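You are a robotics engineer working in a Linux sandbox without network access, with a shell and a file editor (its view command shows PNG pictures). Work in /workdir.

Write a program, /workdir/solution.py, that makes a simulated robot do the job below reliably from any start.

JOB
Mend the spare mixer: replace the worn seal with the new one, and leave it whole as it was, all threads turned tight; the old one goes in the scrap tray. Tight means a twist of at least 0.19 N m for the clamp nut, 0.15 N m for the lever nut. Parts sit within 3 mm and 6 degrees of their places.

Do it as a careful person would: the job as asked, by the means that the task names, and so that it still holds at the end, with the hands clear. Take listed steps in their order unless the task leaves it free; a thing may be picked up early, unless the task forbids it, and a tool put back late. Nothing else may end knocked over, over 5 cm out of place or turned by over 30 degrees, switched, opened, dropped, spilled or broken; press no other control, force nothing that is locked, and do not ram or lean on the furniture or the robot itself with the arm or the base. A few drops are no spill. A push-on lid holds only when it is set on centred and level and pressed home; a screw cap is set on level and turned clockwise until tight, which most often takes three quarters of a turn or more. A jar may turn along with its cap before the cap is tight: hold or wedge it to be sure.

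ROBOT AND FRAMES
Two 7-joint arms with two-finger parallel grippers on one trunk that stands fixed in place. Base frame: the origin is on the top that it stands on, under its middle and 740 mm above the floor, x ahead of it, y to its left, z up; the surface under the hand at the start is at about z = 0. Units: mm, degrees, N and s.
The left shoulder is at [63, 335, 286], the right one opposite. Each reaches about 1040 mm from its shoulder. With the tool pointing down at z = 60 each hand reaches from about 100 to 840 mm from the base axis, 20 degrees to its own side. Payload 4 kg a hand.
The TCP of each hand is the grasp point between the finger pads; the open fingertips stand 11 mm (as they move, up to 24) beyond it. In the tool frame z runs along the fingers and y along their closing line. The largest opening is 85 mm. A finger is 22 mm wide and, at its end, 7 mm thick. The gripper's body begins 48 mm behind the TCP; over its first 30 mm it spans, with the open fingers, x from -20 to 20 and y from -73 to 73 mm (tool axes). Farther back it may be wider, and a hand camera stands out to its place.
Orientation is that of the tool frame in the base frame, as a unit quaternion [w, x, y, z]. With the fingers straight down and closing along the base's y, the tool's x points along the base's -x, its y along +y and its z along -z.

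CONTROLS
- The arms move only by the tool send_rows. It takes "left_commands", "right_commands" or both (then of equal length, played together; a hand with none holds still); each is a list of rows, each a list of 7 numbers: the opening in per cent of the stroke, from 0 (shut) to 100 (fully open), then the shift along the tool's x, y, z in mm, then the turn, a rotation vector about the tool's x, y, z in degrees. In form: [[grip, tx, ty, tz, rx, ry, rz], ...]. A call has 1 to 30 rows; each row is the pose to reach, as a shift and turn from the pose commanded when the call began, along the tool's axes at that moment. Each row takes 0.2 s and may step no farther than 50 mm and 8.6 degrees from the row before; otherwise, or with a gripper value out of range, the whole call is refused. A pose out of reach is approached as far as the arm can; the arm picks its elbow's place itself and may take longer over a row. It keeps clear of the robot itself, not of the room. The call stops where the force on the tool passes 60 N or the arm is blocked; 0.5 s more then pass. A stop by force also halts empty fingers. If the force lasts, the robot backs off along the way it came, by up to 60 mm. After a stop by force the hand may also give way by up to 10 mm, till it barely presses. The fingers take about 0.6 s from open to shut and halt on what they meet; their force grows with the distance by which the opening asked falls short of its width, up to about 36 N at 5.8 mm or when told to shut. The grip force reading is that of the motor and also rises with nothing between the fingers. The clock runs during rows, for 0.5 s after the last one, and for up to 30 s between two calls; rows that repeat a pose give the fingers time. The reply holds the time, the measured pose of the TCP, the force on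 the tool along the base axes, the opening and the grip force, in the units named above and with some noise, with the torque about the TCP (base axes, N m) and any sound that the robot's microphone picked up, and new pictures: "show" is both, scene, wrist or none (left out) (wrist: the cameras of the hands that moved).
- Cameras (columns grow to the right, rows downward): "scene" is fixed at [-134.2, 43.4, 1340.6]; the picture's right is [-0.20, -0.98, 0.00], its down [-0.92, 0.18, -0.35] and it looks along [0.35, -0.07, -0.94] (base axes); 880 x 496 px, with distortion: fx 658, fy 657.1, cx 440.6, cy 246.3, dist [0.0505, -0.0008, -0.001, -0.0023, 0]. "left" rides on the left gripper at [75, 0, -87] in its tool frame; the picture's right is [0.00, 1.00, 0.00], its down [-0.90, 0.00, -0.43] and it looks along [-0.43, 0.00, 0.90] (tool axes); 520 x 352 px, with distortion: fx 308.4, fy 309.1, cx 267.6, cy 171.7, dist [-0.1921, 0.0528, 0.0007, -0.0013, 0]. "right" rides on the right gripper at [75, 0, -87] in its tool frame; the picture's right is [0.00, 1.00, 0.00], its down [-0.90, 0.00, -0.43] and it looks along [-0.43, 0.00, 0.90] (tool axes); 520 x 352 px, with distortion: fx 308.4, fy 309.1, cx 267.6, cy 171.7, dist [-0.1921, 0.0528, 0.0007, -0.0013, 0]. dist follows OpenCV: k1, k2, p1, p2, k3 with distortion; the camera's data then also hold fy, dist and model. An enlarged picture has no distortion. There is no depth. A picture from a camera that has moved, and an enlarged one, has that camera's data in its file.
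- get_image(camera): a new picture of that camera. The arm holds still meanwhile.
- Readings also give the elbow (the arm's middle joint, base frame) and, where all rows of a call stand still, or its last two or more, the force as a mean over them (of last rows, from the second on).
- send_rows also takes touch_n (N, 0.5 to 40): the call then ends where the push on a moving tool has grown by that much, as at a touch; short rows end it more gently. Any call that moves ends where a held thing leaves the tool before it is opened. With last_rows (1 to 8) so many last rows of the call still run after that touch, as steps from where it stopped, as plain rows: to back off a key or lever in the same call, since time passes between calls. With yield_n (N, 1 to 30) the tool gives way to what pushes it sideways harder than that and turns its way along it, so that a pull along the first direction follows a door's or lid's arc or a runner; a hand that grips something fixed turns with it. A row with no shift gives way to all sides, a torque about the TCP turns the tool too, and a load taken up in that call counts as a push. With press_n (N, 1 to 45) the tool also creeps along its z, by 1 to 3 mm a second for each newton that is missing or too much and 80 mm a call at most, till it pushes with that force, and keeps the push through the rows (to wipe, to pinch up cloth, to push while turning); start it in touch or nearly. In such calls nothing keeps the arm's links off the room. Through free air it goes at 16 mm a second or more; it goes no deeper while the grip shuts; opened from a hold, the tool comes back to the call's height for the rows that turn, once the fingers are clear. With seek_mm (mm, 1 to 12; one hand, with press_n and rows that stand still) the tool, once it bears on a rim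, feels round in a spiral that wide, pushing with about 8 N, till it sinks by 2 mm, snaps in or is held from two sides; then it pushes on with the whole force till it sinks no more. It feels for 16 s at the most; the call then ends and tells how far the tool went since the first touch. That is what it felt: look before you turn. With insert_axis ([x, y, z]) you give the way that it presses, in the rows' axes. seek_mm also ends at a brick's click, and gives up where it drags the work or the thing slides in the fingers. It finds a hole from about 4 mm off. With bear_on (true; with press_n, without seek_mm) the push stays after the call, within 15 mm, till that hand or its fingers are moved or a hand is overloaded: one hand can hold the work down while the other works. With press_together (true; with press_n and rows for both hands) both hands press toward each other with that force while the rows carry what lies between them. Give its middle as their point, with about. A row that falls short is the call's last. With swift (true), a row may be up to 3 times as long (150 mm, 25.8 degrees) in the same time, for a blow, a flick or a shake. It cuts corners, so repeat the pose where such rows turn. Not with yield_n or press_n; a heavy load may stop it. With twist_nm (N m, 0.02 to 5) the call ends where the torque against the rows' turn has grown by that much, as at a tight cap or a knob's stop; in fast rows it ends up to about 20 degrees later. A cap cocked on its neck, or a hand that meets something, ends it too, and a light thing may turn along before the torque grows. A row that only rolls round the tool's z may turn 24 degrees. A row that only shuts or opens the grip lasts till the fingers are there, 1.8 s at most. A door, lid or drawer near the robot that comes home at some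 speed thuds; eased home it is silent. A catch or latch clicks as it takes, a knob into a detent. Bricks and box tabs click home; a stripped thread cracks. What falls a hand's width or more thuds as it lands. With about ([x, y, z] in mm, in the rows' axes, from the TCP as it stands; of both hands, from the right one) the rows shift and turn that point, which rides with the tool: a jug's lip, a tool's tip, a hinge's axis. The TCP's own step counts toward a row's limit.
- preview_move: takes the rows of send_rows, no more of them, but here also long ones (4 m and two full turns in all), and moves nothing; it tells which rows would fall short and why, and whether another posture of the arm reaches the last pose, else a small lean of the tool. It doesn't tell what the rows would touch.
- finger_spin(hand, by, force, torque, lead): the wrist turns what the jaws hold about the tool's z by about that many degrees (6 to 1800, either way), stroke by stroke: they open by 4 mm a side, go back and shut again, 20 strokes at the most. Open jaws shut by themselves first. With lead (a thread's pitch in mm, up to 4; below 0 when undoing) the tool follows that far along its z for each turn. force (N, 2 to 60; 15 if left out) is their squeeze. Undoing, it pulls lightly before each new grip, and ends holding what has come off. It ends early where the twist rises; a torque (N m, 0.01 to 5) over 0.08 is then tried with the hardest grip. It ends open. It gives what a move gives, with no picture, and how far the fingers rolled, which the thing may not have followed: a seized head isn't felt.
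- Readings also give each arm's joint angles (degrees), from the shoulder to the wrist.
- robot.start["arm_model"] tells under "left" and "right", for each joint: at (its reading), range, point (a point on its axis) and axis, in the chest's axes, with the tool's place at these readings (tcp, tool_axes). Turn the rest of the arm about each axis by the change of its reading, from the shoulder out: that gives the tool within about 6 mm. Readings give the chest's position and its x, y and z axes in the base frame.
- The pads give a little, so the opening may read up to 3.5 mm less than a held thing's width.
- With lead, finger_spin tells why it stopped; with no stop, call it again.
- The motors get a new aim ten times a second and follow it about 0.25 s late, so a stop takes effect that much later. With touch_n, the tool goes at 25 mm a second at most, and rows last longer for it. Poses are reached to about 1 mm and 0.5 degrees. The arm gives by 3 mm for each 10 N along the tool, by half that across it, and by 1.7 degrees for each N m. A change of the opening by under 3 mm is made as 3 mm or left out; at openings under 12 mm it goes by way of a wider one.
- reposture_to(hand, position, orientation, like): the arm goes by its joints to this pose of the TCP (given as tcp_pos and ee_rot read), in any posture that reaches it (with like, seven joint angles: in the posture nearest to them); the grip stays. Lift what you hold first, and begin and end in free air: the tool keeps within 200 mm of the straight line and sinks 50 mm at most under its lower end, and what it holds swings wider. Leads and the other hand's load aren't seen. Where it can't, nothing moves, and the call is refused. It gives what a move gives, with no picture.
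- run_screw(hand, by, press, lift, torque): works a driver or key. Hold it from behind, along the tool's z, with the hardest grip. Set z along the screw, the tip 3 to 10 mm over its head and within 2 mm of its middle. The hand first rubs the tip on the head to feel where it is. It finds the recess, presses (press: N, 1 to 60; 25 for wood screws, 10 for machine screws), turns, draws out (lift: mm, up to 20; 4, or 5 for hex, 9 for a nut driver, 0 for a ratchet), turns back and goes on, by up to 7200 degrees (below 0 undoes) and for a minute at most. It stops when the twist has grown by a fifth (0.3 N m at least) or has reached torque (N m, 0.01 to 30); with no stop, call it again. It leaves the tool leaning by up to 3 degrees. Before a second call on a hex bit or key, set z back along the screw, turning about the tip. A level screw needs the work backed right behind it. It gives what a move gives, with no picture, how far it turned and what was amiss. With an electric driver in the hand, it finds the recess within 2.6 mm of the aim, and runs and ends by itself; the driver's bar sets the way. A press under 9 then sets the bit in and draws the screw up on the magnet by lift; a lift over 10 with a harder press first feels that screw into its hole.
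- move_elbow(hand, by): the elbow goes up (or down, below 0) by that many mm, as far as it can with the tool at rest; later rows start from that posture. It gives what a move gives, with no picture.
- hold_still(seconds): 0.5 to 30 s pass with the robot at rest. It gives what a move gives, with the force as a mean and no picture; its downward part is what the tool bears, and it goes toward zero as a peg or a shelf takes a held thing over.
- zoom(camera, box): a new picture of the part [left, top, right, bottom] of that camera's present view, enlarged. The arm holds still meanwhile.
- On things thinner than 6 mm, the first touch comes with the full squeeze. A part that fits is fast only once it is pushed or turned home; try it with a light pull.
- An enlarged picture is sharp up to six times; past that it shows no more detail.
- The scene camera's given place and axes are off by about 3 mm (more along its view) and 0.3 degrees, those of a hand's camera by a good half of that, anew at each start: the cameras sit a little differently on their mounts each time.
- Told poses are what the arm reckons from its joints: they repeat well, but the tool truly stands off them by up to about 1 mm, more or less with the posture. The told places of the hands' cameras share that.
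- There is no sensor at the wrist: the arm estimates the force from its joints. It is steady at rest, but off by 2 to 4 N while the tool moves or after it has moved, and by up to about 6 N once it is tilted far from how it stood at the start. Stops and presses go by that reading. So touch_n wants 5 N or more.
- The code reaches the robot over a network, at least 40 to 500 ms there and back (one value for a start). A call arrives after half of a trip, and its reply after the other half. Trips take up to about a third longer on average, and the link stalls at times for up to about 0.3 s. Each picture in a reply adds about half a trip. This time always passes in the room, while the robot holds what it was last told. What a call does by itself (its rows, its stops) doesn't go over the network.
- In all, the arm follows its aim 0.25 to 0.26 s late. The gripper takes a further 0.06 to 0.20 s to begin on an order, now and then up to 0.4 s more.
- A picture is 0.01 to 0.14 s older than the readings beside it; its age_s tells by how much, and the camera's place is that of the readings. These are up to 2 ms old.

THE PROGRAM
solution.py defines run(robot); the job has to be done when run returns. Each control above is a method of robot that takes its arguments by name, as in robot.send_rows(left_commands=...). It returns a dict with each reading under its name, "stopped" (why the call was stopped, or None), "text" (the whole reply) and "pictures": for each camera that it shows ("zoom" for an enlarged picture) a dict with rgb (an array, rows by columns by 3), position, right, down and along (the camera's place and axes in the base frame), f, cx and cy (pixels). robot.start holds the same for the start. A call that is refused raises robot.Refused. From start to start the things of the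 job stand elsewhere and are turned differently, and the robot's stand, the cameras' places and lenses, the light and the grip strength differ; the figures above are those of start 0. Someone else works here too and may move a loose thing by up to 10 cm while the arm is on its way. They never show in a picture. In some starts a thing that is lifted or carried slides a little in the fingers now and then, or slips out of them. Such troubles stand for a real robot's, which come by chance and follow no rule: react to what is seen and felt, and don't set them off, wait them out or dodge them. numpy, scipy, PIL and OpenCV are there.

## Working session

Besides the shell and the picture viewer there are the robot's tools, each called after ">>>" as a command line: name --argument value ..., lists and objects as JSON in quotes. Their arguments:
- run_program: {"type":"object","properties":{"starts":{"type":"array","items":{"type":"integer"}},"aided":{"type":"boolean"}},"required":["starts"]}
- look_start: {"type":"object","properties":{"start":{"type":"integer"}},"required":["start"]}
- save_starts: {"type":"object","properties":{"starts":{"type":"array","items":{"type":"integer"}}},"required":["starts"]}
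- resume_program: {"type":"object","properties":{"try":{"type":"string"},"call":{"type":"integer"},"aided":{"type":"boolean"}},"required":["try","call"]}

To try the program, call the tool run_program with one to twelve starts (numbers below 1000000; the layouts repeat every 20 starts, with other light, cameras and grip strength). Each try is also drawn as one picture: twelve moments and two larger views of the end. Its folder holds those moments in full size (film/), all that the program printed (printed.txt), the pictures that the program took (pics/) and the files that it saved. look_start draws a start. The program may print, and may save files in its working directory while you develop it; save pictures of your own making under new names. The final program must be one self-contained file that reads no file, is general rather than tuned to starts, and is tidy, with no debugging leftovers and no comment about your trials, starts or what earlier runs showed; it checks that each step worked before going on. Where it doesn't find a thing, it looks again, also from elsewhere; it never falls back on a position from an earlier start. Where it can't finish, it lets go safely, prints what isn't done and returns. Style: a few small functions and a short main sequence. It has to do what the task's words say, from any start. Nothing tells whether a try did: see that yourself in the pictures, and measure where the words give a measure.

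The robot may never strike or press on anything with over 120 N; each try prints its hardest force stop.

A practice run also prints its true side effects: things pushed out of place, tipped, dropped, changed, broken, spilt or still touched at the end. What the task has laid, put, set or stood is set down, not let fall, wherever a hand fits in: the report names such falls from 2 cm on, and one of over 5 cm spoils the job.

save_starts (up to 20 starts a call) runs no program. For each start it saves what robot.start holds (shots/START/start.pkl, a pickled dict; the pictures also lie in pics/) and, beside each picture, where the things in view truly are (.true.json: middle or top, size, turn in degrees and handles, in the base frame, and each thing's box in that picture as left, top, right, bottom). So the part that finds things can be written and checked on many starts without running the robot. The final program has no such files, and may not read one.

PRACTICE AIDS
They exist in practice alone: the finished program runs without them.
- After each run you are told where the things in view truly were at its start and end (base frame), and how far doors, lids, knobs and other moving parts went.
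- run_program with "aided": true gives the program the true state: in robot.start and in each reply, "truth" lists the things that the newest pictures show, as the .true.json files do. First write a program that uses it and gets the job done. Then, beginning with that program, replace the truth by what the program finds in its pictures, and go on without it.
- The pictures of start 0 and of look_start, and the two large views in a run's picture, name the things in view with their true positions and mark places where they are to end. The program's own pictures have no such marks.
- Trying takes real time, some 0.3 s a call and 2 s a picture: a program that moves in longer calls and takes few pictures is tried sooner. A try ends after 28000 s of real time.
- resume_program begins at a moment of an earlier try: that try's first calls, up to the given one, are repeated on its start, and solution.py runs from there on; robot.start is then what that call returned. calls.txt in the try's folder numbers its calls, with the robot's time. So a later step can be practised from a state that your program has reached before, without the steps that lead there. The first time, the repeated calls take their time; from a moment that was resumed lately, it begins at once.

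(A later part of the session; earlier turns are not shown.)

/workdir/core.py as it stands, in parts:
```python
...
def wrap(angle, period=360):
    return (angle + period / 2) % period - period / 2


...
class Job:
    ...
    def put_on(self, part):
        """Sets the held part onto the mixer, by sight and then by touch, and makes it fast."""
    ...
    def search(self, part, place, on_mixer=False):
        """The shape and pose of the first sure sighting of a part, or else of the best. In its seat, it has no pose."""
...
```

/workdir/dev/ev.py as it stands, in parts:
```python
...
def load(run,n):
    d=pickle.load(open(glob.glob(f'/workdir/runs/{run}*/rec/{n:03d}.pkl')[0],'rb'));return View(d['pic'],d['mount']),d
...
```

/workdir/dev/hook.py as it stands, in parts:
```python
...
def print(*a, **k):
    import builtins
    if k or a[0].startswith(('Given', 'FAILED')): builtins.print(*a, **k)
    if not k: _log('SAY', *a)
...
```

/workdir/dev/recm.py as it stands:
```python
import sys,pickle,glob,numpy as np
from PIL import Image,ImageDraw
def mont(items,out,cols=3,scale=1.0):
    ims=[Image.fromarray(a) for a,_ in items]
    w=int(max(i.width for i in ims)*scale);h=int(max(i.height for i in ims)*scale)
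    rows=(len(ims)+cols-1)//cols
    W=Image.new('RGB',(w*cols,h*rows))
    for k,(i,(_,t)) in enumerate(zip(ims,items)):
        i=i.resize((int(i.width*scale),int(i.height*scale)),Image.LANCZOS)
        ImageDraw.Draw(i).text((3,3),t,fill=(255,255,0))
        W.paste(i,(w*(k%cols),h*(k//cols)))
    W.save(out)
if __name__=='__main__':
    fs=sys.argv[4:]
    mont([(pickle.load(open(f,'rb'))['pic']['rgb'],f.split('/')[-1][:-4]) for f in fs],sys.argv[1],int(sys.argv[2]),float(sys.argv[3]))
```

```bash
cd /workdir && sed -n 820,1210p core.py
```

```text
            raise Trouble(f"the fingers did not get the {part.name}")
        place, axes = arm.measured()
        self.held_yaw = wrap(yaw - arm.heading)
        arm.hold((0, 0, (foot - place[2]) / axes[2, 2]))

    def release(self):
        arm = self.arm
        arm.let_go()
        if not arm.width:
            arm.to(width=arm.reading("opening") + 14).run()

    def reach_down(self, part, pose, heading):
        """Lowers the open fingers round a part, along its axis."""
        arm, axis = self.arm, axes_of(pose)[:, 2]
        above, grip = pose[:3] + (part.height + 30) * axis, pose[:3] + part.grip * axis
        arm.to(above, heading=heading, width=part.width + 14).run()
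        arm.lean(*np.degrees(np.arcsin([-axis @ unit(heading + 90), axis @ unit(heading)])))
        arm.to(above, above[2]).run()
        if arm.lower(grip, grip[2]) > grip[2] + 3:
            self.clutter += [(*(grip + side * (part.width / 2 + 10) * unit(heading + 90))[:2], 12, arm.place[2])
                             for side in (1, -1)]
            raise Trouble(f"the fingers do not get down round the {part.name}")

    def take_off(self, part):
        """Takes a part off the mixer."""
        arm = self.arm
        self.travel(self.axis)
        yaw = self.inspect(part)[3]
        heading = arm.easy(self.axis) - stroke(part) / 2
        if part.flats:
            heading += wrap(yaw + 180 - heading, part.flats)
        self.reach_down(part, self.seat(part), heading)
        if part.pitch:
            self.unscrew(part)
        self.stack.pop()
        self.close_on(part, arm.place[2] - part.grip if part.pitch else part.seat, yaw + arm.heading - heading)
        arm.to(z=arm.place[2] + 20, pace=4).run()

    def unscrew(self, part):
        """Undoes a nut stroke by stroke, till a light pull lifts it."""
        arm, start, z = self.arm, self.arm.heading, part.seat + part.grip
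        free = part in self.fallen
        for count in range(1, 20):
            if free and self.lifts():  # a nut that only rests on its thread may jam when it is turned
                return
            z = min(z + part.pitch * stroke(part) / 360, part.rest + part.grip)
            free |= arm.to(width=0).to(self.axis, z, start + stroke(part)).run(twist_nm=0.9)
            free |= count * stroke(part) > 360 * part.turns + 60
            if free and self.lifts():
                return
            arm.to(self.axis, z, width=part.width + 14).to(heading=start).run()
        raise Trouble(f"the {part.name} does not come off")

    def lifts(self):
        """Grips what is between the fingers and tells whether it follows a light pull."""
        arm = self.arm
        if arm.width:
            arm.to(width=0).run()
        return not arm.to(z=arm.place[2] + 8, pace=4).run(touch_n=11)

    def best_way(self, part, pose, obstacles):
        """The heading from which to grip a loose part, and the room that the hand then has."""
        easy, axis = self.arm.easy(pose), axes_of(pose)[:, 2]
        ways = easy + wrap(pose[3] + 180 + np.arange(0, 360, part.flats or 15) - easy)
        room = np.array([gaps(hand_round(part), pose[None, :3], way, obstacles)[0] for way in ways])
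        slant = np.array([abs(axis @ unit(way + 90)) for way in ways])  # of the line between the fingers
        best = np.argmax(worth(room) - abs(ways - easy) / 15 - 80 * slant)
        return ways[best], room[best]

    def pick(self, part):
        """Picks a loose part up, from the side that leaves the fingers most room."""
        self.use(self.arm_for(self.loose[part]))
        arm, pose = self.arm, self.locate(part)
        heading, room = self.best_way(part, pose, self.obstacles(without=part))
        self.travel(pose, heading)
        hover = pose[2] + max(part.height + 40, part.grip + 30)
        arm.to(pose, hover if room > 5 else max(hover, TALLEST + 35), width=part.width + 14).run()
        if room <= 5 and arm.lower(pose, hover) > hover + 5:
            raise Trouble(f"the hand does not get near the {part.name}")
        rise = 0 if pose[2] in (0, TRAY_FLOOR, STAND_TOP) else 5
        score, pose = self.close_up(part, pose).find(part, pose, [8, 8, rise, 10, 0, 0])[0]
        if score < 0.35:
            raise Trouble(f"the {part.name} is no longer there")
        self.reach_down(part, pose, heading)
        self.close_on(part, *pose[2:4])
        del self.loose[part]
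        arm.to(z=pose[2] + 30, pace=10).unlean()

    def set_down(self, part, place, heading):
        """Carries the held part to a place on the table or in the tray and sets it down by touch."""
        arm = self.arm
        self.travel(place, heading)
        arm.to(place, TALLEST + 10).run()
        seen = part.fallen or self.measure_hold(part)
        if part.slant:
            arm.lean(0, -part.slant * unit(self.held_yaw)[0])
        arm.to(place, TALLEST + 8, heading).run()
        if arm.lower(place, place[2] - 8) > place[2] + 10 and seen:
            self.clutter.append((*place[:2], part.width / 2, arm.place[2]))
            raise Trouble(f"something is in the way of the {part.name}")
        pose = np.array([*arm.place[:2], place[2], arm.heading + self.held_yaw, 0, 0])
        self.release()
        if not seen:
            raise Trouble(f"the {part.name} was not seen in the fingers")
        self.loose[part] = pose

    def park(self, part):
        """Sets the held part on bare table, in easy reach and with room to work on it."""
        arm, obstacles, choices = self.arm, self.obstacles(), []
        ahead, aside = (self.bare[:, :2] - self.axis).T
        outside = (cdist(self.bare, [self.loose[TRAY][:3]])[:, 0] > 70) & (self.bare[:, 0] > 150)
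        places = self.bare[outside & (aside > 60) & (ahead < np.where(aside > 300, 220, 100))]
        reach = cdist(places[:, :2], [arm.shoulder[:2]])[:, 0]
        discs = SWEEP if part.fallen else hand_round(part) + [(-d, 0, radius, 0) for d, radius in footprint(part)]
        for heading in range(-160, 161, 10):
            twist = heading - bearing((places - arm.shoulder).T)
            able = (abs(twist) < 100) & (arm.can_swing(places, heading) if part.fallen else abs(reach - 475) < 145)
            if part.fallen:  # a swing aslant of the arm, with its long half away from the elbow, keeps the wrist bent
                twist = 2.5 * (arm.sign * twist - 60)
            gap = gaps(discs, places[able], heading, obstacles)
            merit = worth(gap) - abs(twist[able]) / 10 - cdist(places[able, :2], [self.axis])[:, 0] / 25
            merit += np.minimum(reach[able], 360) / 4
            choices += [(value, place, heading) for value, place in zip(merit[gap > -30], places[able][gap > -30])]
        if not choices:
            raise Trouble(f"there is no room for the {part.name}")
        self.set_down(part, *max(choices, key=lambda choice: choice[0])[1:])

    def scrap(self, part):
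        """Lays the held part in the tray and makes sure that it lies there."""
        tray = self.locate(TRAY)
        easy = self.arm.easy(tray)
        self.set_down(part, np.array([*tray[:2], TRAY_FLOOR]), easy + wrap(tray[3] + 90 - easy, 180))
        if apart(self.locate(TRAY), self.locate(part)) > 22:
            raise Trouble(f"the {part.name} is not in the tray")

    def put_on(self, part):
        """Sets the held part onto the mixer, by sight and then by touch, and makes it fast."""
        arm, base, easy = self.arm, self.base, self.arm.easy(self.axis)
        heading = easy + stroke(part) / 2
        if not part.pitch:  # the way round that it was, or else, where that looks the same, half a turn on
            drag = 1.5 * (part is LEVER)  # its nut drags the lever clockwise
            twist = wrap(self.spout + drag - self.held_yaw - easy)
            heading += twist if abs(twist) < 125 or part is LEVER else wrap(twist, 180)
        self.travel(self.axis - (part.width / 2 + 25) * unit(heading)[:2], heading)
        if not self.measure_hold(part):
            raise Trouble(f"the {part.name} is not seen in the fingers")
        score, aim = self.close_up(base, self.seat(base)).find(base, self.seat(base), [5, 5, 0, 30, 0, 0])[0]
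        aim = aim if score > 0.35 else self.axis
        arm.to(aim, self.top + 12, heading, pace=10).run()
        if not self.slide_on(part, aim):
            if part is CARTRIDGE and part in self.fallen:  # its stem tells its turn only to a quarter
                self.held_yaw += 90
            raise Trouble(f"the {part.name} does not go on")
        self.stack.append(part)
        if part is CARTRIDGE:  # take up its play, since the nuts drag it and the lever clockwise
            arm.to(heading=arm.heading + 7, roll=1.5).run(twist_nm=0.4)
        self.screw_on(part) if part.pitch else self.release()
        if part is COVER:
            self.press_home(part)
        if self.inspect(part)[2] > part.seat + 3.5 and part.pitch:
            raise Trouble(f"the {part.name} stands too high")

    def slide_on(self, part, aim):
        """Lowers the held part onto the mixer, feeling round where it catches. Tells whether it is on."""
        arm = self.arm
        arm.snapped = False
        for reach, twist in ((5, 5), (7, -10), (7, 5)):
            arm.lower(aim, part.rest - 8, 8)
            if self.is_down(part):
                return True
            arm.seek(reach)
            if self.is_down(part):
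                return True
            arm.to(z=arm.place[2] + 4).to(aim, heading=arm.heading + twist * (part is CARTRIDGE)).run()
        return False

    def is_down(self, part):
        if self.arm.place[2] > part.rest + 2:
            self.measure_hold(part)
        return self.arm.place[2] < part.rest + 2.5 + 3 * (part is COVER)

    def press_home(self, part):
        """Presses a part into its snap with the fingertips."""
        arm, width = self.arm, 0.55 * part.width
        z = part.seat + part.height + fingertips(width)
        arm.rise(z + 10).to(self.axis).to(width=width).run()
        for force in (30, 42):
            if not arm.snapped:
                arm.to(self.axis, z + 6).run()
                arm.to(z=z - 25, pace=2).run(touch_n=force)
        if not arm.snapped:
            raise Trouble(f"the {part.name} does not snap home")

    def screw_on(self, part):
        """Runs a nut down stroke by stroke and turns it tight."""
        arm, start = self.arm, self.arm.heading
        z = part.rest
        for count in range(int(np.ceil((part.turns + 0.5) * 360 / stroke(part)))):
            if count:
                self.release()
                arm.unlean().to(self.axis, z + part.grip, start).run()
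                self.close_on(part, z, 0)
            z = max(part.seat, z - part.pitch * stroke(part) / 360)
            if arm.to(None, z - 0.5, start - stroke(part), roll=15).run(twist_nm=0.5):
                break
        arm.let_go()
        for _ in range(4):
            arm.reply = self.robot.finger_spin(hand=arm.side, by=180 * part.turns, force=60,
                                               lead=part.pitch, torque=part.tight)
            arm.width = arm.reading("opening")
            arm.believe(*arm.measured(), arm.heading)
            if "torque asked" in (arm.reply["stopped"] or ""):
                return
        raise Trouble(f"the {part.name} does not get tight")

    # -------- after a fall

    def recover(self, part):
        """Finds a part that has gone astray and stands it upright, with room to grip it."""
        self.fallen.append(part)
        shape, pose = self.search(part, self.arm.place, on_mixer=apart(self.arm.place, self.axis) < 100)
        if pose is None:
            return self.stack.append(part)
        for _ in range(6):
            shape, pose = max(grips(shape, pose), key=lambda grip: min(3, self.best_way(*grip, self.obstacles())[1]))
            if shape is part:
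                return self.loose.update({part: pose})
            place = self.topple(shape, pose) if shape in LEVER_ON_SIDE else self.erect(shape, pose)
            shape, pose = self.search(part, place)
        raise Trouble(f"the {part.name} was not stood upright")

    def search(self, part, place, on_mixer=False):
        """The shape and pose of the first sure sighting of a part, or else of the best. In its seat, it has no pose."""
        best = self.sight_on_mixer(part) if on_mixer else (0, None, None)
        for place in filter(self.within_reach, self.hideouts(place)) if best[0] < 0.62 else ():
            with suppress(Trouble):
                best = max(best, self.sight_on_table(part, place), key=lambda sighting: sighting[0])
            if best[0] > 0.62:
                break
        if best[0] < 0.48:
            raise Lost(f"the {part.name} is nowhere to be seen")
        return best[1:]

    def hideouts(self, place):
        """Where a part may be: near a given place, wherever the table has changed, or on another thing."""
        yield place * [1, 1, 0]
        known = self.footprints(TRAY) + [(*self.axis, 30, 185), (*self.stand[:2], 18, 25)]
        known += [(*(self.axis + d * unit(self.spout)[:2]), 12, 180) for d in (35, 50, 65, 80)]
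        for lookout in LOOKOUTS:
            self.use(self.left)
            places = changes(self.views[lookout], self.overlook(lookout), known)
            for place in list(filter(self.within_reach, places))[:3]:
                yield place
                known.append((*place[:2], 20, 12))
        yield from (pose[:3] for pose in (self.stand, *self.loose.values()))

    def within_reach(self, place):
        ahead, aside = place[:2] - self.axis
        near, far = sorted(apart(place, arm.shoulder) for arm in (self.left, self.right))
        return (ahead < (340 if aside > 150 else 180) and aside < 650 and place[0] > 60
                and 150 < near < 720 and (near > 245 or far < 720))

    def from_two_sides(self, part, point, half):
        """Two views of a point, from high enough to pass the missing part wherever it is."""
        views = []
        for swing in (-60, 60):
            self.travel(point, self.arm.easy(point) + swing, over=part.height)
            views.append(self.arm.look(point, half))
        return Stereo(views)

    def sight_on_table(self, part, place):
        """The best (score, shape, pose) for a part near a place, whichever way up: on the table, or else on a thing."""
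        self.use(self.arm_for(place))
        reach, best = 65 if part is LEVER else 45, (0, None, None)
        view = self.from_two_sides(part, place + 15 * UP, reach + 45)
        others = self.footprints(TRAY) + [(*self.axis, 30, np.inf)]
        for z, rise, fallen in ((4, 2.9, FALLEN[part]), (18, 12, FALLEN[part]), (54, 24, [])):
            for shape in (part, *fallen) if best[0] < 0.62 else ():
                for score, pose in view.find(shape, [*place[:2], z, 0, 0, 0], [reach, reach, rise, 180, 3, 3]):
                    score -= 0.09 * bool(shape.slant)  # so thin a shape also fits along any straight edge
                    if score > best[0] and all(apart(pose, xy) > 15 or pose[2] > top - 11 for *xy, _, top in others):
                        best = (score, shape, self.settled(pose))
        if best[1] is part:
            score, leaning = view.find(part, best[2], [12, 12, 12, 20, 40, 40], tries=8)[0]
            if score > best[0] + 0.08:
                return score, part, self.settled(leaning)
        return best

    def settled(self, pose):
        """Sets a pose that hardly leans level, and onto the table or the tray's floor where it is near that."""
        if abs(pose[4:]).max() > 5:
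            return pose
        floor = TRAY_FLOOR if apart(pose, self.loose[TRAY]) < 55 else 0
        return np.array([*pose[:2], floor if pose[2] < floor + 7 else pose[2], pose[3], 0, 0])

    def sight_on_mixer(self, part):
        """The best (score, shape, pose) for a part that has dropped onto the mixer, into its seat or askew."""
        low, high = part.seat - 1, self.stack[-1].seat + self.stack[-1].height + 10
        view = self.from_two_sides(part, np.array([*self.axis, (low + high + part.height) / 2]), 30 + 0.6 * part.height)
        fit, seated = view.find(part, [*self.axis, part.rest, self.spout, 0, 0], [2, 2, 2, 180, 3, 3])[0]
        score, askew = view.find(part, [*self.axis, (low + high) / 2, 0, 0, 0],
                                 [25, 25, (high - low) / 2, 180, 35, 35], tries=12)[0]
        if fit > score - 0.03 and (part is not LEVER or abs(wrap(seated[3] - self.spout)) < 20):
            askew = None
        return max(fit, score) - 0.08, part, askew  # the mixer's own rims fit a round part fairly well

    def erect(self, shape, pose):
        """Carries a fallen part into the open and turns it a step nearer to upright. Gives its new place."""
        self.loose[shape] = pose
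        self.pick(shape)
        self.park(shape)
        place = self.loose.pop(shape)[:3]
        if shape.pivot:
            self.tip(shape, place, LEANS if abs(self.held_yaw) > 90 else LEANS[::-1])
        return place

    def topple(self, shape, pose):
        """Pushes a part that lies on its side over onto its foot. Gives its new place."""
        self.use(self.arm_for(pose))
        arm, way, easy = self.arm, unit(pose[3]), self.arm.easy(pose)
        self.travel(pose[:3] + 28 * way, easy + wrap(pose[3] + 90 - easy, 180))
        arm.to(pose[:3] + 28 * way, TALLEST + 35, width=0).run()
        arm.lower(None, pose[2] + 0.75 * shape.height + fingertips(0))
        arm.to(pose[:3] - 8 * way, pace=5).run(touch_n=10)
        return pose[:3] - 30 * way

    def tip(self, shape, place, leans):
        """Leans the open hand round a fallen part, grips it and swings it through a quarter turn."""
        arm, (before, after) = self.arm, shape.pivot
        arm.offset = (before - shape.grip) * UP
        arm.lean(0, leans[0]).to(place, before + 1, width=shape.width + 14).run()
        self.close_on(shape, before, 0)
        arm.to(z=65, pace=10).lean(0, leans[1]).to().to(z=after + 7, pace=10).run()
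        arm.lower(place, after - 5, 12)
        self.release()

    # -------- the steps

    def move(self, part, deliver):
        """Takes a part from wherever it is and delivers it. After a mishap it begins anew."""
        for _ in range(6):
            try:
                if self.arm.holding:
                    self.park(part)
                if part not in self.stack and part not in self.loose:
                    self.recover(part)
                self.take_off(part) if part in self.stack else self.pick(part)
                return deliver(part)
            except (Trouble, self.robot.Refused) as trouble:
                print(f"{part.name}: {trouble}")
                self.back_off(part)
        raise Trouble(f"the {part.name} could not be handled")

    def back_off(self, part):
        """Goes straight up, with the part if that is in the fingers and free."""
        arm = self.arm
        arm.halt()
        self.loose = {thing: pose for thing, pose in self.loose.items() if not thing.fallen}
        if part in self.stack or not arm.holding:
            self.release()
        with suppress(Trouble):
            arm.to(z=arm.place[2] + 20, pace=4).rise(self.top + 60).run()

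    def withdraw(self):
        """Sets down whatever is still in the fingers, and takes the hand clear."""
        arm = self.arm
        arm.halt()
        with suppress(Trouble, self.robot.Refused):
            if arm.holding:
                self.travel(self.loose[TRAY])
                arm.lower(None, -5)
        with suppress(Trouble, self.robot.Refused):
            self.release()
            arm.rise(320).run()


def run(robot):
    job = Job(robot)
    upper = [LEVER_NUT, LEVER, COVER, CLAMP_NUT, RING, CARTRIDGE]
    steps = [(part, job.park) for part in upper] + [(WORN_SEAL, job.scrap)]
    steps += [(part, job.put_on) for part in [NEW_SEAL] + upper[::-1]]
    try:
        job.survey()
        while steps:
            job.move(*steps[0])
            del steps[0]
    except (Trouble, Lost, robot.Refused) as trouble:
        print(f"Given up: {trouble}.")
        print("Not done:", ", ".join(f"{deliver.__name__} {part.name}" for part, deliver in steps))
    job.withdraw()
```

```bash
cd /workdir && cat dev/s11.py; cd dev && python3 s11.py 035; ls ../runs | tail -25; ls ../runs/035* | head -30
```

```text
from ev import *
import zlib,re
rows=[]
for r in sorted(glob.glob('/workdir/runs/'+sys.argv[1]+'*')):
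    def st(key):
        f=glob.glob(f'{r}/state/*{key}.pkl')
        return pickle.loads(zlib.decompress(open(f[0],'rb').read())) if f else None
    def yaw(s,n): return wrap(s['truth'][n]['yaw']+90)
    s=[st(k) for k in('move lever nut park','move cartridge park','move thrust ring put_on','move cover put_on','move lever nut put_on')]
    if any(x is None for x in s): continue
    L=open(r+'/log.txt').read()
    if re.search('recover (cartridge|lever t)',L): continue
    end=re.search(r"END .*'lever': array\(\[([^\]]*)\]",L);e=np.array(eval(end[1]))
    ax=np.array(s[0]['truth']['chrome cover']['centre'][:2])
    c='mixer cartridge'
    seg=L[L.index('== put_on cartridge'):L.index('== move thrust ring put_on')]
    stem=re.findall(r'measure_hold stem \[[^\]]*\] \[([^\]]*)\]',seg)
    lv=s[4]['truth']['mixer lever']
    rows.append([wrap(s[0]['job']['spout']-180),yaw(s[1],c),yaw(s[2],c),yaw(s[3],c),yaw(s[4],'mixer lever'),wrap(e[3]-180),*(e[:2]-ax)])
    print(r[-12:],np.array(rows[-1]))
print('spout, cart before, placed, clamped, lever placed, final, hub dx dy');print(np.mean(rows,0),np.std(rows,0))
035_start310 [-0.9  3.   4.   2.   2.  -1.   1.5  0.4]
035_start311 [  -0.6    4.  -176.  -177.     3.     0.     1.5    1. ]
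035_start312 [-0.5  2.   4.   4.   2.  -2.   0.5  0.8]
035_start313 [-0.7  3.   4.   3.   1.  -1.   0.5  0.4]
035_start314 [-0.6  2.   4.   3.   2.   0.   0.5  1. ]
035_start315 [-0.5  3.   4.   3.   2.  -3.   0.5 -0.8]
035_start316 [-0.7  1.   4.   4.   1.  -2.   0.5  0.8]
035_start317 [-0.4  4.   4.   3.   1.   0.   1.5  1. ]
035_start318 [-0.3  3.   4.   4.   3.  -3.   0.5  1.2]
035_start319 [-0.6  0.   4.   4.   2.  -1.  -0.5  0.4]
spout, cart before, placed, clamped, lever placed, final, hub dx dy
[ -0.6   2.5 -14.  -14.7   1.9  -1.3   0.7   0.6] [ 0.2  1.2 54.  54.1  0.7  1.1  0.6  0.5]
030_start248
030_start249
031_start242
032_start242
033_start242
034_start300
034_start301
034_start302
034_start303
034_start304
034_start305
034_start306
034_start307
034_start308
034_start309
035_start310
035_start311
035_start312
035_start313
035_start314
035_start315
035_start316
035_start317
035_start318
035_start319
../runs/035_start310:
calls.txt
film
film.png
log.txt
pics
printed.txt
rec
solution.py
state

../runs/035_start311:
calls.txt
film
film.png
log.txt
pics
printed.txt
rec
solution.py
state

../runs/035_start312:
calls.txt
film
film.png
log.txt
pics
printed.txt
rec
```

```bash
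cd /workdir && cat dev/hook.py; tail -30 runs/035_start318/log.txt | cut -c1-400; cat runs/035_start318/printed.txt | tail -20 | cut -c1-600; ls runs/035_start318/state
```

```text
# ================================================================ dev hook
import zlib as _zl, base64 as _b64, os as _os, pickle as _pk, time as _time, traceback as _tb, sys as _sys
np.set_printoptions(precision=1, suppress=True, linewidth=220)
_LIMIT = 1500; _LOG = open('log.txt', 'a'); _TR = {}; _S = dict(n=0, t=0, pic=None, seen=set(), job=None)
_NAMES = {'lever': 'mixer lever', 'cover': 'chrome cover', 'cartridge': 'mixer cartridge', 'mixer': 'lever nut'}
def _dump(rec, tag=''):
    _os.makedirs('rec', exist_ok=True); _pk.dump(rec, open(f"rec/{tag}{rec['n']:03d}.pkl", 'wb'))
def _log(*a): print(*a, file=_LOG, flush=True)
def _who():
    f = _sys._getframe(2)
    while f and not isinstance(f.f_locals.get('self'), Job): f = f.f_back
    return f.f_code.co_name if f else '?'
def print(*a, **k):
    import builtins
    if k or a[0].startswith(('Given', 'FAILED')): builtins.print(*a, **k)
    if not k: _log('SAY', *a)
def _true(name):
    t = _TR.get(_NAMES.get(name, name))
    if not t: return None
    c = np.array(t['centre'], float); yaw = t['yaw'] + 270
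    if name == 'lever': c[:2] -= 33.5 * unit(yaw)[:2]
    return np.array([c[0], c[1], c[2] - t['size'][2] / 2, yaw, t['tilt']])
def _inject(name, k):
    """_S['drop'] = number of held, free rows still to go before the fingers let go"""
    job = _S['job']
    if name != 'send_rows' or _S.get('drop') is None or not job.arm.holding or len(k) > 2: return False
    if _sys._getframe(4).f_code.co_name in ('close_on', 'unscrew', 'screw_on', 'release', 'tip'): return False
    key = f'{job.arm.side}_commands'; rows = k[key]
    if _S['drop'] >= len(rows): _S['drop'] -= len(rows); return False
    i = _S.pop('drop'); w = (job.arm.reading('opening') + 5) / 0.85
    k[key] = rows[:i] + [[w] + row[1:] for row in rows[i:i + 2]]
    return True
class _Robot:
    def __init__(s, r): s.r = r; s.start = r.start; s.Refused = r.Refused; s.note(r.start)
    def note(s, r):
        for t in r.get('truth') or []:
            if 'centre' in t: _TR[t['name']] = t
    def __getattr__(s, name):
        def call(**k):
            if _S['t'] > _LIMIT and not _S.get('over'): _S['over'] = True; raise TimeoutError('over the dev time limit')
            fake = _inject(name, k)
            r = getattr(s.r, name)(**k)
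            if fake: r = dict(r, stopped='INJECTED: the held thing left the tool')
            _S['n'] += 1; s.note(r); _S['t'] = r.get('time_s', _S['t'])
            h = k.get('hand') or k.get('camera') or ('left' if 'left_commands' in k else 'right')
            extra = [l for l in r['text'].split('\n') if not l.startswith(('left_', 'right_', 'chest', 'time_s', 'stopped in', 'stops so', 'camera', 'picture'))]
            extra = [l for l in extra if l.startswith('heard') or name == 'finger_spin' or 'seek_mm' in k or l[:40] not in _S['seen']]
            _S['seen'].update(l[:40] for l in extra)
            if name in ('get_image', 'zoom'):
                _S['pic'] = dict(n=_S['n'], pic=list(r['pictures'].values())[0], truth=dict(_TR), finds=[], seen=[t['name'] for t in r.get('truth') or []])
                arm = _S['job'].arm; _S['pic'].update(hand=arm.measured(), mount=arm.measured()[1] @ arm.mount * (h != 'scene'), who=_who()); _dump(_S['pic'])
            elif name != 'preview_move':
                lim = {a: b for a, b in k.items() if a not in ('left_commands', 'right_commands', 'show', 'hand', 'position', 'orientation', 'like')}
                _log(f"[{_S['n']}] t={_S['t']} {_who()} {h[0]} {name if name != 'send_rows' else ''}{lim or ''} p={r[h + '_tcp_pos']} F={r[h + '_ft_force']} Mz={r[h + '_moment'][2]} w={r[h + '_opening']} gf={r[h + '_finger_force']} j={[int(v) for v in r[h + '_joint angles']]} {('STOP ' + r['stopped'][:90]) if r['stopped'] else ''}")
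            for l in extra: _log('   >>', l[:300])
            return r
        return call
_find = View.find; _init = View.__init__
def _init2(self, *a): _init(self, *a); self.n = _S['n']
View.__init__ = _init2
def _shape(part): return next((k + 1 for p in FALLEN for k, q in enumerate(FALLEN[p]) if q is part), 0)
def _find2(self, part, guess, reach, tries=3):
    t = _time.time(); fits = _find(self, part, guess, reach, tries); score, pose = fits[0]
    f = _sys._getframe(1)
    while f.f_code.co_name.startswith('<'): f = f.f_back
    who = f.f_code.co_name; rec = _S['pic']; arm = _S['job'].arm; world = pose.copy()
    if who == 'measure_hold':
        p, H = arm.measured(); world[:3] = p + H @ pose[:3]; world[3] += bearing(H[:, 0])
    tr = _true(part.name); err = ''
    if tr is not None: err = f"err={world[:3] - tr[:3]} {wrap(world[3] - tr[3], part.period) if part.period else 0:.1f} tilt={tr[4]}"
    _log(f"  FIND {rec['n']} {who} {part.name}{'/%d' % _shape(part) if part.fallen else ''} {[round(float(f[0]), 2) for f in fits[:3]]} {pose} {err} {_time.time() - t:.1f}s")
    k = dict(who=who, part=part.name, shape=_shape(part), guess=guess, reach=reach, tries=tries, fits=fits, true=tr, hand=arm.measured(), mount=arm.mount, side=arm.side)
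    k.update(dict(views=[v.n for v in self.views]) if isinstance(self, Stereo) else dict(eye=self.eye, axes=self.axes))
    rec['finds'].append(k); _dump(rec)
    return fits
View.find = _find2
_changes = changes
def changes(before, after, known):
    out = _changes(before, after, known); t = _TR.get(_NAMES.get(_S['part'], _S['part']), {})
    _log('  CHANGES', [(int(p[0]), int(p[1])) for p in out if _S['job'].within_reach(p)][:5], 'true', t.get('centre'), 'tilt', t.get('tilt'))
    _dump(dict(n=after.n, before=before.n, known=known, part=_S['part'], true=t), 'c')
    return out
def _parts(): return {p.name: p for p in globals().values() if isinstance(p, Part)}
def _pack(v):
    if isinstance(v, Part): return ('PART', v.name)
    if isinstance(v, Arm): return ('ARM', v.side)
    if isinstance(v, View): return ('VIEW', dict(rgb=v.rgb, lens=v.lens, axes=v.axes, eye=v.eye, n=v.n, slope=np.zeros(v.slope.shape, bool)))
    if isinstance(v, dict): return ('DICT', [(_pack(a), _pack(b)) for a, b in v.items()])
    if isinstance(v, list): return [_pack(x) for x in v]
    return v
def _unpack(v, job):
    if isinstance(v, tuple) and len(v) == 2 and isinstance(v[0], str):
        if v[0] == 'PART': return _parts()[v[1]]
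        if v[0] == 'VIEW':
            view = View.__new__(View); vars(view).update(v[1]); return view
        if v[0] == 'ARM': return getattr(job, v[1])
        if v[0] == 'DICT': return {_unpack(a, job): _unpack(b, job) for a, b in v[1]}
    if isinstance(v, list): return [_unpack(x, job) for x in v]
    return v
def _save(job, key):
    st = dict(key=key, n=_S['n'], t=_S['t'], truth=dict(_TR), job={k: _pack(v) for k, v in vars(job).items() if k not in ('robot', 'left', 'right')}, arms={})
    for a in (job.left, job.right):
        d = {k: _pack(v) for k, v in vars(a).items() if k not in ('robot', 'reply', 'picture')}
        d['reply'] = {k: v for k, v in a.reply.items() if k not in ('pictures', 'truth', 'arm_model')}
        d['picture'] = dict(a.picture, rgb=np.zeros(a.picture['rgb'].shape, np.uint8)); st['arms'][a.side] = d
    _os.makedirs('state', exist_ok=True); open(f"state/{_S['n']:03d} {key}.pkl", 'wb').write(_zl.compress(_pk.dumps(st)))
def _restore(job, st):
    _S['n'], _S['t'] = st['n'], st['t']; _TR.update(st['truth'])
    for k, v in st['job'].items(): setattr(job, k, _unpack(v, job))
    for side, d in st['arms'].items():
        for k, v in d.items(): setattr(getattr(job, side), k, v if k in ('reply', 'picture') else _unpack(v, job))
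def _trace(name):
    f = getattr(Job, name)
    def g(self, *a, **k):
        _S['job'] = self; key = ' '.join([name, *(getattr(x, 'name', getattr(x, '__name__', '')) for x in a)]).strip(); top = not _S.get('depth')
        if top and _S.get('resume'):
            if key != _S['resume']['key']: return
            _restore(self, _S.pop('resume'))
        if top: _save(self, key)
        if name == 'move': _S['part'] = a[0].name
        if name == 'recover': _save(self, key)
        _log('==', key, f"t={_S['t']} call={_S['n']}"); _S['depth'] = _S.get('depth', 0) + 1
        try: r = f(self, *a, **k)
        finally: _S['depth'] -= 1
        if name == 'calibrate': _log('  CAL', self.arm.side, self.axis, self.arm.mount)
        return r
    g.__name__ = name; setattr(Job, name, g)
for _n in ('survey', 'calibrate', 'move', 'take_off', 'park', 'scrap', 'pick', 'put_on', 'screw_on', 'back_off', 'recover', 'sight_on_table', 'sight_on_mixer', 'erect', 'tip', 'topple'):
    if hasattr(Job, _n): _trace(_n)
_run = run
def run(robot):
    if '_RESUME' in globals():
        _S['resume'] = st = _pk.loads(_zl.decompress(_b64.b64decode(_RESUME))); start = dict(robot.start)
        start.update({'arm_model': {s: {'point': np.zeros((7, 3))} for s in ('left', 'right')}, 'chest position': [0, 0, 0], 'pictures': {'left': None, 'right': None}})
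    r = _Robot(robot)
    if '_RESUME' in globals(): r.start = start
    try: _run(r)
    except Exception:
        _log('FAILED', _tb.format_exc()[-900:]); print('FAILED', _tb.format_exc().strip().split('\n')[-1])
        r.get_image(camera='left'); r.get_image(camera='scene')
    _log('END', _S['t'], {n: _true(n) for n in ('lever nut', 'lever', 'cover', 'clamp nut', 'thrust ring', 'cartridge', 'new seal', 'worn seal')})
[367] t=718.4 close_on l  p=[279.9, -68.3, 195.9] F=[-1.2, 1.1, -1.0] Mz=-0.02 w=25.3 gf=39.4 j=[106, 51, 87, 96, -51, 84, -71] 
[368] t=722.6 screw_on l {'twist_nm': 0.5} p=[279.3, -68.5, 195.3] F=[-1.0, -4.3, 1.0] Mz=-0.09 w=25.3 gf=39.2 j=[30, 34, -48, 93, 27, 64, 96] 
[369] t=723.6 release l  p=[279.6, -68.1, 194.7] F=[1.1, -1.1, -1.7] Mz=-0.06 w=39.0 gf=0.2 j=[30, 34, -48, 93, 28, 65, 95] 
[370] t=727.7 screw_on l  p=[279.3, -69.1, 195.7] F=[0.0, -1.2, 0.3] Mz=0.01 w=39.0 gf=0.1 j=[105, 48, 82, 96, -48, 80, -74] 
[371] t=729.0 close_on l  p=[279.4, -68.9, 195.6] F=[-0.3, -1.2, 0.2] Mz=-0.03 w=25.3 gf=39.7 j=[105, 48, 82, 96, -48, 80, -74] 
[372] t=733.1 screw_on l {'twist_nm': 0.5} p=[279.0, -68.9, 194.6] F=[-0.9, -2.1, 1.3] Mz=0.0 w=25.3 gf=39.8 j=[29, 35, -50, 93, 29, 65, 94] 
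[373] t=734.1 release l  p=[279.2, -68.3, 193.8] F=[0.1, -0.1, -0.2] Mz=-0.04 w=39.0 gf=0.0 j=[29, 35, -50, 93, 29, 65, 94] 
[374] t=738.0 screw_on l  p=[279.5, -67.6, 194.7] F=[0.6, 0.6, -2.0] Mz=-0.11 w=39.0 gf=0.0 j=[106, 53, 89, 96, -53, 85, -70] 
[375] t=739.3 close_on l  p=[279.2, -67.9, 194.7] F=[-0.1, -0.1, -1.7] Mz=-0.22 w=25.3 gf=39.9 j=[106, 52, 89, 96, -53, 85, -70] 
[376] t=744.2 screw_on l {'twist_nm': 0.5} p=[279.2, -68.6, 193.8] F=[1.0, -5.2, 0.9] Mz=-0.01 w=25.3 gf=40.5 j=[29, 34, -50, 94, 29, 64, 94] 
[377] t=745.2 release l  p=[279.6, -67.8, 192.7] F=[-0.6, -1.6, -0.9] Mz=-0.22 w=39.0 gf=0.1 j=[29, 35, -49, 93, 29, 65, 94] 
[378] t=749.2 screw_on l  p=[279.3, -68.7, 193.9] F=[-0.8, -0.1, -0.6] Mz=-0.03 w=39.0 gf=0.0 j=[106, 53, 89, 96, -53, 85, -70] 
[379] t=750.5 close_on l  p=[279.5, -68.7, 193.6] F=[-0.6, 0.2, -0.4] Mz=-0.02 w=25.3 gf=40.3 j=[106, 53, 89, 96, -53, 85, -70] 
[380] t=754.5 screw_on l {'twist_nm': 0.5} p=[279.0, -69.1, 192.8] F=[-2.6, -4.1, 0.1] Mz=-0.19 w=25.3 gf=39.2 j=[27, 36, -53, 93, 31, 66, 92] 
[381] t=755.5 release l  p=[279.3, -68.5, 191.9] F=[-0.4, -0.4, -2.0] Mz=0.06 w=39.0 gf=0.0 j=[28, 37, -53, 93, 32, 66, 92] 
[382] t=759.4 screw_on l  p=[278.8, -68.9, 193.1] F=[0.9, -2.0, -1.9] Mz=-0.09 w=39.0 gf=0.1 j=[106, 53, 89, 96, -53, 85, -70] 
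[383] t=760.7 close_on l  p=[278.9, -68.8, 193.0] F=[0.8, -1.9, -1.4] Mz=-0.09 w=25.3 gf=39.8 j=[106, 53, 89, 96, -53, 85, -70] 
[384] t=764.9 screw_on l {'twist_nm': 0.5} p=[279.4, -69.1, 192.4] F=[0.4, -4.1, -0.9] Mz=0.01 w=25.3 gf=39.8 j=[31, 33, -46, 93, 26, 63, 96] 
[385] t=766.1 release l  p=[279.5, -68.0, 192.2] F=[0.5, -0.9, -1.8] Mz=-0.07 w=39.0 gf=0.0 j=[31, 34, -46, 93, 26, 64, 96] 
[386] t=770.1 screw_on l  p=[279.6, -68.9, 192.4] F=[0.6, -1.2, -1.2] Mz=-0.14 w=39.0 gf=0.0 j=[106, 53, 89, 96, -53, 85, -70] 
[387] t=771.4 close_on l  p=[279.6, -67.8, 191.9] F=[1.2, -0.6, -1.2] Mz=-0.1 w=25.3 gf=40.0 j=[106, 53, 89, 96, -53, 85, -70] 
[388] t=773.0 screw_on l {'twist_nm': 0.5} p=[280.6, -68.8, 191.8] F=[1.5, -0.9, 0.0] Mz=-0.07 w=25.3 gf=39.6 j=[96, 34, 56, 95, -31, 67, -46] STOP stopped in row 4 (left hand): the torque grew by the amount asked; the commanded pose is n
[389] t=785.6 screw_on l finger_spin{'by': 1098.0, 'force': 60, 'lead': 1, 'torque': 0.22} p=[280.8, -68.3, 191.9] F=[0.4, -0.9, -1.0] Mz=-0.05 w=38.4 gf=0.0 j=[95, 33, 53, 95, -28, 65, -40] STOP the twist at the wrist rose to the torque asked for
   >> fingers rolled: 2.0
   >> strokes: 2
   >> stopped: the twist at the wrist rose to the torque asked for
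[390] t=788.4 inspect l  p=[278.7, -68.8, 221.5] F=[2.2, -1.5, -0.9] Mz=-0.06 w=85.1 gf=0.0 j=[62, 24, 1, 91, 0, 64, 0] 
  FIND 391 inspect lever nut [0.89, 0.89, 0.89] [279.4 -68.  166.9 179.7   0.    0. ] err=[0.4 1.  0.4] 0.0 tilt=0.0 0.1s
[392] t=790.7 withdraw l  p=[278.6, -68.5, 319.1] F=[-0.1, -0.4, -3.4] Mz=-0.18 w=85.1 gf=0.1 j=[61, 20, 0, 79, 0, 80, 0] 
END 790.7 {'lever nut': array([279. , -69. , 166.5, 371. ,   0. ]), 'lever': array([279.5, -68.8, 147. , 177. ,   0. ]), 'cover': array([279., -70.,  76., 180.,   0.]), 'clamp nut': array([279., -70.,  78., 388.,   0.]), 'thrust ring': array([279., -71., 129., 181.,   0.]), 'cartridge': array([279. , -69. ,  93.5, 177. ,   0. ]), 'new seal': array([279. , -70. ,  86.5, 178. ,   0. ]), 'worn seal':
000 survey.pkl
027 move lever nut park.pkl
062 move lever park.pkl
078 move cover park.pkl
094 move clamp nut park.pkl
124 move thrust ring park.pkl
140 move cartridge park.pkl
156 move worn seal scrap.pkl
180 move new seal put_on.pkl
201 move cartridge put_on.pkl
222 move thrust ring put_on.pkl
243 move clamp nut put_on.pkl
289 move cover put_on.pkl
313 move lever put_on.pkl
333 move lever nut put_on.pkl
```

```bash
cd /workdir && tail -50 runs/035_start318/calls.txt | cut -c1-220; python3 - <<'E'
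import json,glob
f=sorted(glob.glob('/workdir/shots/*/pics/*scene*.true.json'))[0]
print(f); print(json.dumps(json.load(open(f)))[:3000])
E
```

```text
343 661.0 s send_rows
344 667.3 s send_rows
345 667.4 s zoom
346 667.8 s zoom
347 669.4 s send_rows
348 671.2 s send_rows
349 672.3 s send_rows
350 677.7 s send_rows
351 680.1 s send_rows
352 681.1 s send_rows
353 681.9 s send_rows
354 686.0 s send_rows
355 687.2 s send_rows
356 691.4 s send_rows
357 692.4 s send_rows
358 696.3 s send_rows
359 697.6 s send_rows
360 701.8 s send_rows
361 703.2 s send_rows
362 707.1 s send_rows
363 707.9 s send_rows
364 712.0 s send_rows
365 713.2 s send_rows
366 717.1 s send_rows
367 718.4 s send_rows
368 722.6 s send_rows
369 723.6 s send_rows
370 727.7 s send_rows
371 729.0 s send_rows
372 733.1 s send_rows
373 734.1 s send_rows
374 738.0 s send_rows
375 739.3 s send_rows
376 744.2 s send_rows
377 745.2 s send_rows
378 749.2 s send_rows
379 750.5 s send_rows
380 754.5 s send_rows
381 755.5 s send_rows
382 759.4 s send_rows
383 760.7 s send_rows
384 764.9 s send_rows
385 766.1 s send_rows
386 770.1 s send_rows
387 771.4 s send_rows
388 773.0 s send_rows
389 785.6 s finger_spin
390 788.4 s send_rows
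391 788.5 s zoom
392 790.7 s send_rows
/workdir/shots/0/pics/000_scene.true.json
{"time_s": 0.0, "things": [{"name": "new seal", "centre": [215.0, 46.0, 22.0], "size": [35.0, 35.0, 7.0], "yaw": -119.0, "tilt": 0, "foot_top_z": [18.0, 25.0], "box": [397, 308, 414, 324]}, {"name": "mixer lever", "centre": [246.0, -120.0, 162.0], "size": [42.0, 109.0, 30.0], "yaw": -90.0, "tilt": 0, "foot_top_z": [147.0, 177.0], "box": [469, 238, 497, 291]}, {"name": "chrome cover", "centre": [279.0, -120.0, 111.0], "size": [55.0, 55.0, 70.0], "yaw": -90.0, "tilt": 0, "foot_top_z": [76.0, 146.0], "box": [465, 240, 495, 277]}, {"name": "lever nut", "centre": [279.0, -120.0, 174.0], "size": [25.0, 25.0, 15.0], "yaw": -90.0, "tilt": 0, "foot_top_z": [167.0, 182.0], "box": [475, 239, 488, 254]}, {"name": "scrap tray", "top": [349.0, 111.0, 4.0], "size": [124.0, 89.0], "yaw": -105.0}, {"name": "spare mixer leaflet", "centre": [538.0, -109.0, 133.0], "size": [420.0, 193.0, 265.0], "yaw": -91.0, "tilt": 0, "foot_top_z": [0.0, 265.0], "box": [335, 66, 549, 223]}, {"name": "glass lid", "centre": [309.0, -290.0, 7.0], "size": [57.0, 57.0, 14.0], "yaw": -90.0, "tilt": 0, "foot_top_z": [0.0, 14.0], "box": [537, 233, 564, 259]}, {"name": "yellow plum jar", "centre": [289.0, -380.0, 35.0], "size": [58.0, 58.0, 69.0], "yaw": -90.0, "tilt": 0, "foot_top_z": [0.0, 69.0], "box": [581, 225, 613, 258]}, {"name": "glass lid", "centre": [379.0, -380.0, 7.0], "size": [57.0, 57.0, 14.0], "yaw": -90.0, "tilt": 0, "foot_top_z": [0.0, 14.0], "box": [568, 197, 596, 222]}, {"name": "glass lid", "centre": [219.0, -295.0, 7.0], "size": [57.0, 57.0, 14.0], "yaw": -90.0, "tilt": 0, "foot_top_z": [0.0, 14.0], "box": [550, 271, 578, 298]}, {"name": "cherry jar", "centre": [199.0, -385.0, 35.0], "size": [58.0, 58.0, 69.0], "yaw":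 -90.0, "tilt": 0, "foot_top_z": [0.0, 69.0], "box": [595, 264, 629, 297]}, {"name": "yellow plum jar", "centre": [284.0, -470.0, 35.0], "size": [58.0, 58.0, 69.0], "yaw": -90.0, "tilt": 0, "foot_top_z": [0.0, 69.0], "box": [621, 219, 655, 253]}, {"name": "glass lid", "centre": [374.0, -475.0, 7.0], "size": [57.0, 57.0, 14.0], "yaw": -90.0, "tilt": 0, "foot_top_z": [0.0, 14.0], "box": [610, 190, 638, 216]}, {"name": "scrap tray", "centre": [349.0, 111.0, 13.0], "size": [130.0, 95.0, 26.0], "yaw": -105.0, "tilt": 0, "foot_top_z": [0.0, 26.0], "box": [331, 239, 396, 286]}]}
```

```bash
cd /workdir/dev && cat > s12.py <<'E'
from ev import *
import zlib,re
for r in sorted(sum((glob.glob('/workdir/runs/'+a+'*') for a in sys.argv[1:]),[])):
    f=glob.glob(f'{r}/state/*move lever nut put_on.pkl')
    if not f: continue
    s=pickle.loads(zlib.decompress(open(f[0],'rb').read()))
    if not s['truth']: continue
    L=open(r+'/log.txt').read()
    def end(n):
        m=re.search(r"END .*'%s': array\(\[([^\]]*)\]"%n,L); return np.array(eval(m[1])) if m else np.zeros(5)
    y=lambda n,p=180: wrap(s['truth'][n]['yaw']+90,p)
    e=lambda n,p=180: wrap(end(n)[3]-180,p)
    seg=L[L.rindex('== screw_on lever nut'):] if '== screw_on lever nut' in L else ''
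    st=re.findall(r'stopped in row (\d+)',seg); ro=re.findall(r'fingers rolled: ([-\d.]+)',seg); sk=re.findall(r'strokes: (\d+)',seg)
    gf=re.findall(r'close_on.*gf=([\d.]+)',seg)
    print(r[-12:],'lever %3d->%3d  cart %3d->%3d ring %4d->%4d clamp %4d->%4d seal %3d->%3d'%(y('mixer lever'),e('lever'),y('mixer cartridge'),e('cartridge'),y('thrust ring',360),e('thrust ring',360),y('clamp nut',360),e('clamp nut',360),y('new seal'),e('new seal')),st,ro,sk,gf[-1:], len(gf))
E
python3 s12.py 026 028 030 035; grep -n "FIND.*inspect lever \[" ../runs/035_start318/log.txt
```

```text
026_start200 lever   0-> -1  cart   3->  0 ring   13->  13 clamp -154->-154 seal  -3-> -3 ['5'] ['9.0'] ['2'] ['27.9'] 9
026_start201 lever   0->  0  cart   0->  1 ring    2->   2 clamp  152-> 152 seal   0-> -3 ['3'] ['3.0'] ['2'] ['28.1'] 9
026_start202 lever  -1-> -1  cart  -1-> -1 ring    1->   1 clamp  158-> 158 seal  -1-> -3 ['5'] ['2.0'] ['2'] ['44.8'] 9
026_start203 lever   1-> -1  cart   2-> -1 ring   15->  15 clamp -154->-154 seal  -2->  0 [] ['32.0'] ['2'] ['33.3'] 9
026_start204 lever   0-> -1  cart  -1->  0 ring   -1->  -1 clamp -154->-154 seal   1->  0 ['3'] ['2.0'] ['2'] ['25.8'] 9
026_start205 lever  -1-> -2  cart   0->  0 ring   -8->  -8 clamp  155-> 155 seal  -1-> -3 [] ['2.0'] ['2'] ['38.7'] 9
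026_start206 lever  -1-> -2  cart   2-> -2 ring    3->   3 clamp  154-> 154 seal  -1-> -3 ['3'] ['2.0'] ['2'] ['43.4'] 9
026_start207 lever  -1-> -1  cart  -2-> -1 ring  -50-> -50 clamp  155-> 155 seal   0->  0 ['3'] ['18.0'] ['2'] ['28.9'] 9
026_start208 lever  -1->  0  cart  -1->  0 ring    8->   8 clamp -160->-160 seal   0->  0 [] ['2.0'] ['2'] ['28.5'] 9
026_start209 lever   0->  1  cart  -1->  1 ring  -22-> -22 clamp  156-> 156 seal   0-> -3 ['4'] ['3.0'] ['2'] ['33.9'] 9
028_start225 lever  -2-> -2  cart  -2-> -2 ring    2->   2 clamp  155-> 155 seal  -1->  0 ['4'] ['3.0'] ['2'] ['45.0'] 9
028_start226 lever   1->  0  cart  -2-> -1 ring    5->   5 clamp  153-> 153 seal   0->  0 [] ['2.0'] ['2'] ['28.9'] 9
028_start227 lever  -1-> -3  cart  -1-> -3 ring    3->   3 clamp  155-> 155 seal   1->  1 ['17'] ['18.0'] ['2'] ['34.1'] 9
028_start229 lever   0-> -3  cart   0-> -3 ring    8->   8 clamp  155-> 155 seal   1-> -3 ['6'] ['18.0'] ['2'] ['36.0'] 9
030_start241 lever   0-> -2  cart   0-> -1 ring    0->   0 clamp  152-> 152 seal   1-> -1 [] ['2.0'] ['2'] ['33.7'] 9
030_start242 lever   1-> -2  cart   1-> -2 ring   75->  75 clamp  -24-> -24 seal   0-> -3 ['5'] ['2.0'] ['2'] ['39.9'] 9
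030_start244 lever   0->  0  cart  -1->  1 ring    1->   1 clamp -154->-154 seal   0->  0 ['5'] ['2.0'] ['2'] ['33.2'] 9
030_start245 lever   0-> -2  cart  -3-> -2 ring    2->   2 clamp  155-> 155 seal   0->  0 ['7'] ['2.0'] ['2'] ['36.0'] 9
030_start246 lever   0-> -1  cart   0-> -1 ring -131->-131 clamp  154-> 154 seal  -1-> -3 [] ['2.0'] ['2'] ['31.0'] 9
030_start249 lever   1-> -1  cart  -1-> -1 ring    6->   6 clamp  -24-> -24 seal  -1-> -2 [] ['2.0'] ['2'] ['32.2'] 9
035_start310 lever   2-> -1  cart   2-> -1 ring   -1->  -1 clamp -150->-150 seal   2-> -1 ['4'] ['3.0'] ['2'] ['41.1'] 9
035_start311 lever   3->  0  cart   3->  0 ring    1->   1 clamp -154->-154 seal  -2-> -3 [] ['2.0'] ['2'] ['32.6'] 9
035_start312 lever   2-> -2  cart   2-> -2 ring    2->   2 clamp  155-> 155 seal  -2-> -1 ['4'] ['2.0'] ['2'] ['34.1'] 9
035_start313 lever   1-> -1  cart   3->  0 ring    0->   0 clamp   89->  89 seal   0->  1 ['15'] ['2.0'] ['2'] ['33.6'] 9
035_start314 lever   2->  0  cart   2->  0 ring    8->   8 clamp  158-> 158 seal   0-> -2 ['3'] ['2.0'] ['2'] ['25.8'] 9
035_start315 lever   2-> -3  cart   3-> -3 ring    4->   4 clamp  155-> 155 seal   0-> -3 ['9'] ['8.0'] ['2'] ['32.2'] 9
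035_start316 lever   1-> -2  cart   3-> -2 ring    3->   3 clamp  163-> 163 seal   1-> -2 ['5'] ['2.0'] ['2'] ['44.3'] 9
035_start317 lever   1->  0  cart   1->  1 ring    0->   0 clamp  152-> 152 seal   1-> -1 [] ['2.0'] ['2'] ['34.0'] 9
035_start318 lever   3-> -3  cart   3-> -3 ring    1->   1 clamp -152->-152 seal   0-> -2 ['4'] ['2.0'] ['2'] ['40.0'] 9
035_start319 lever   2-> -1  cart   2-> -1 ring   -1->  -1 clamp   30->  30 seal   0-> -3 ['4'] ['2.0'] ['2'] ['39.4'] 9
36:  FIND 27 inspect lever [0.65, 0.56, 0.55] [279.6 -69.2 149.9 179.7   0.    0. ] err=[0.1 0.8 2.9] -0.3 tilt=0.0 0.5s
84:  FIND 66 inspect lever [0.65, 0.63, 0.62] [278.7 -67.9 149.5 184.6   0.    0. ] err=[0.2 1.3 3.5] 1.6 tilt=3.0 0.3s
439:  FIND 333 inspect lever [0.66, 0.65, 0.65] [277.2 -66.9 145.  183.8   0.    0. ] err=[-1.3  3.4 -1. ] 0.8 tilt=3.0 0.2s
```

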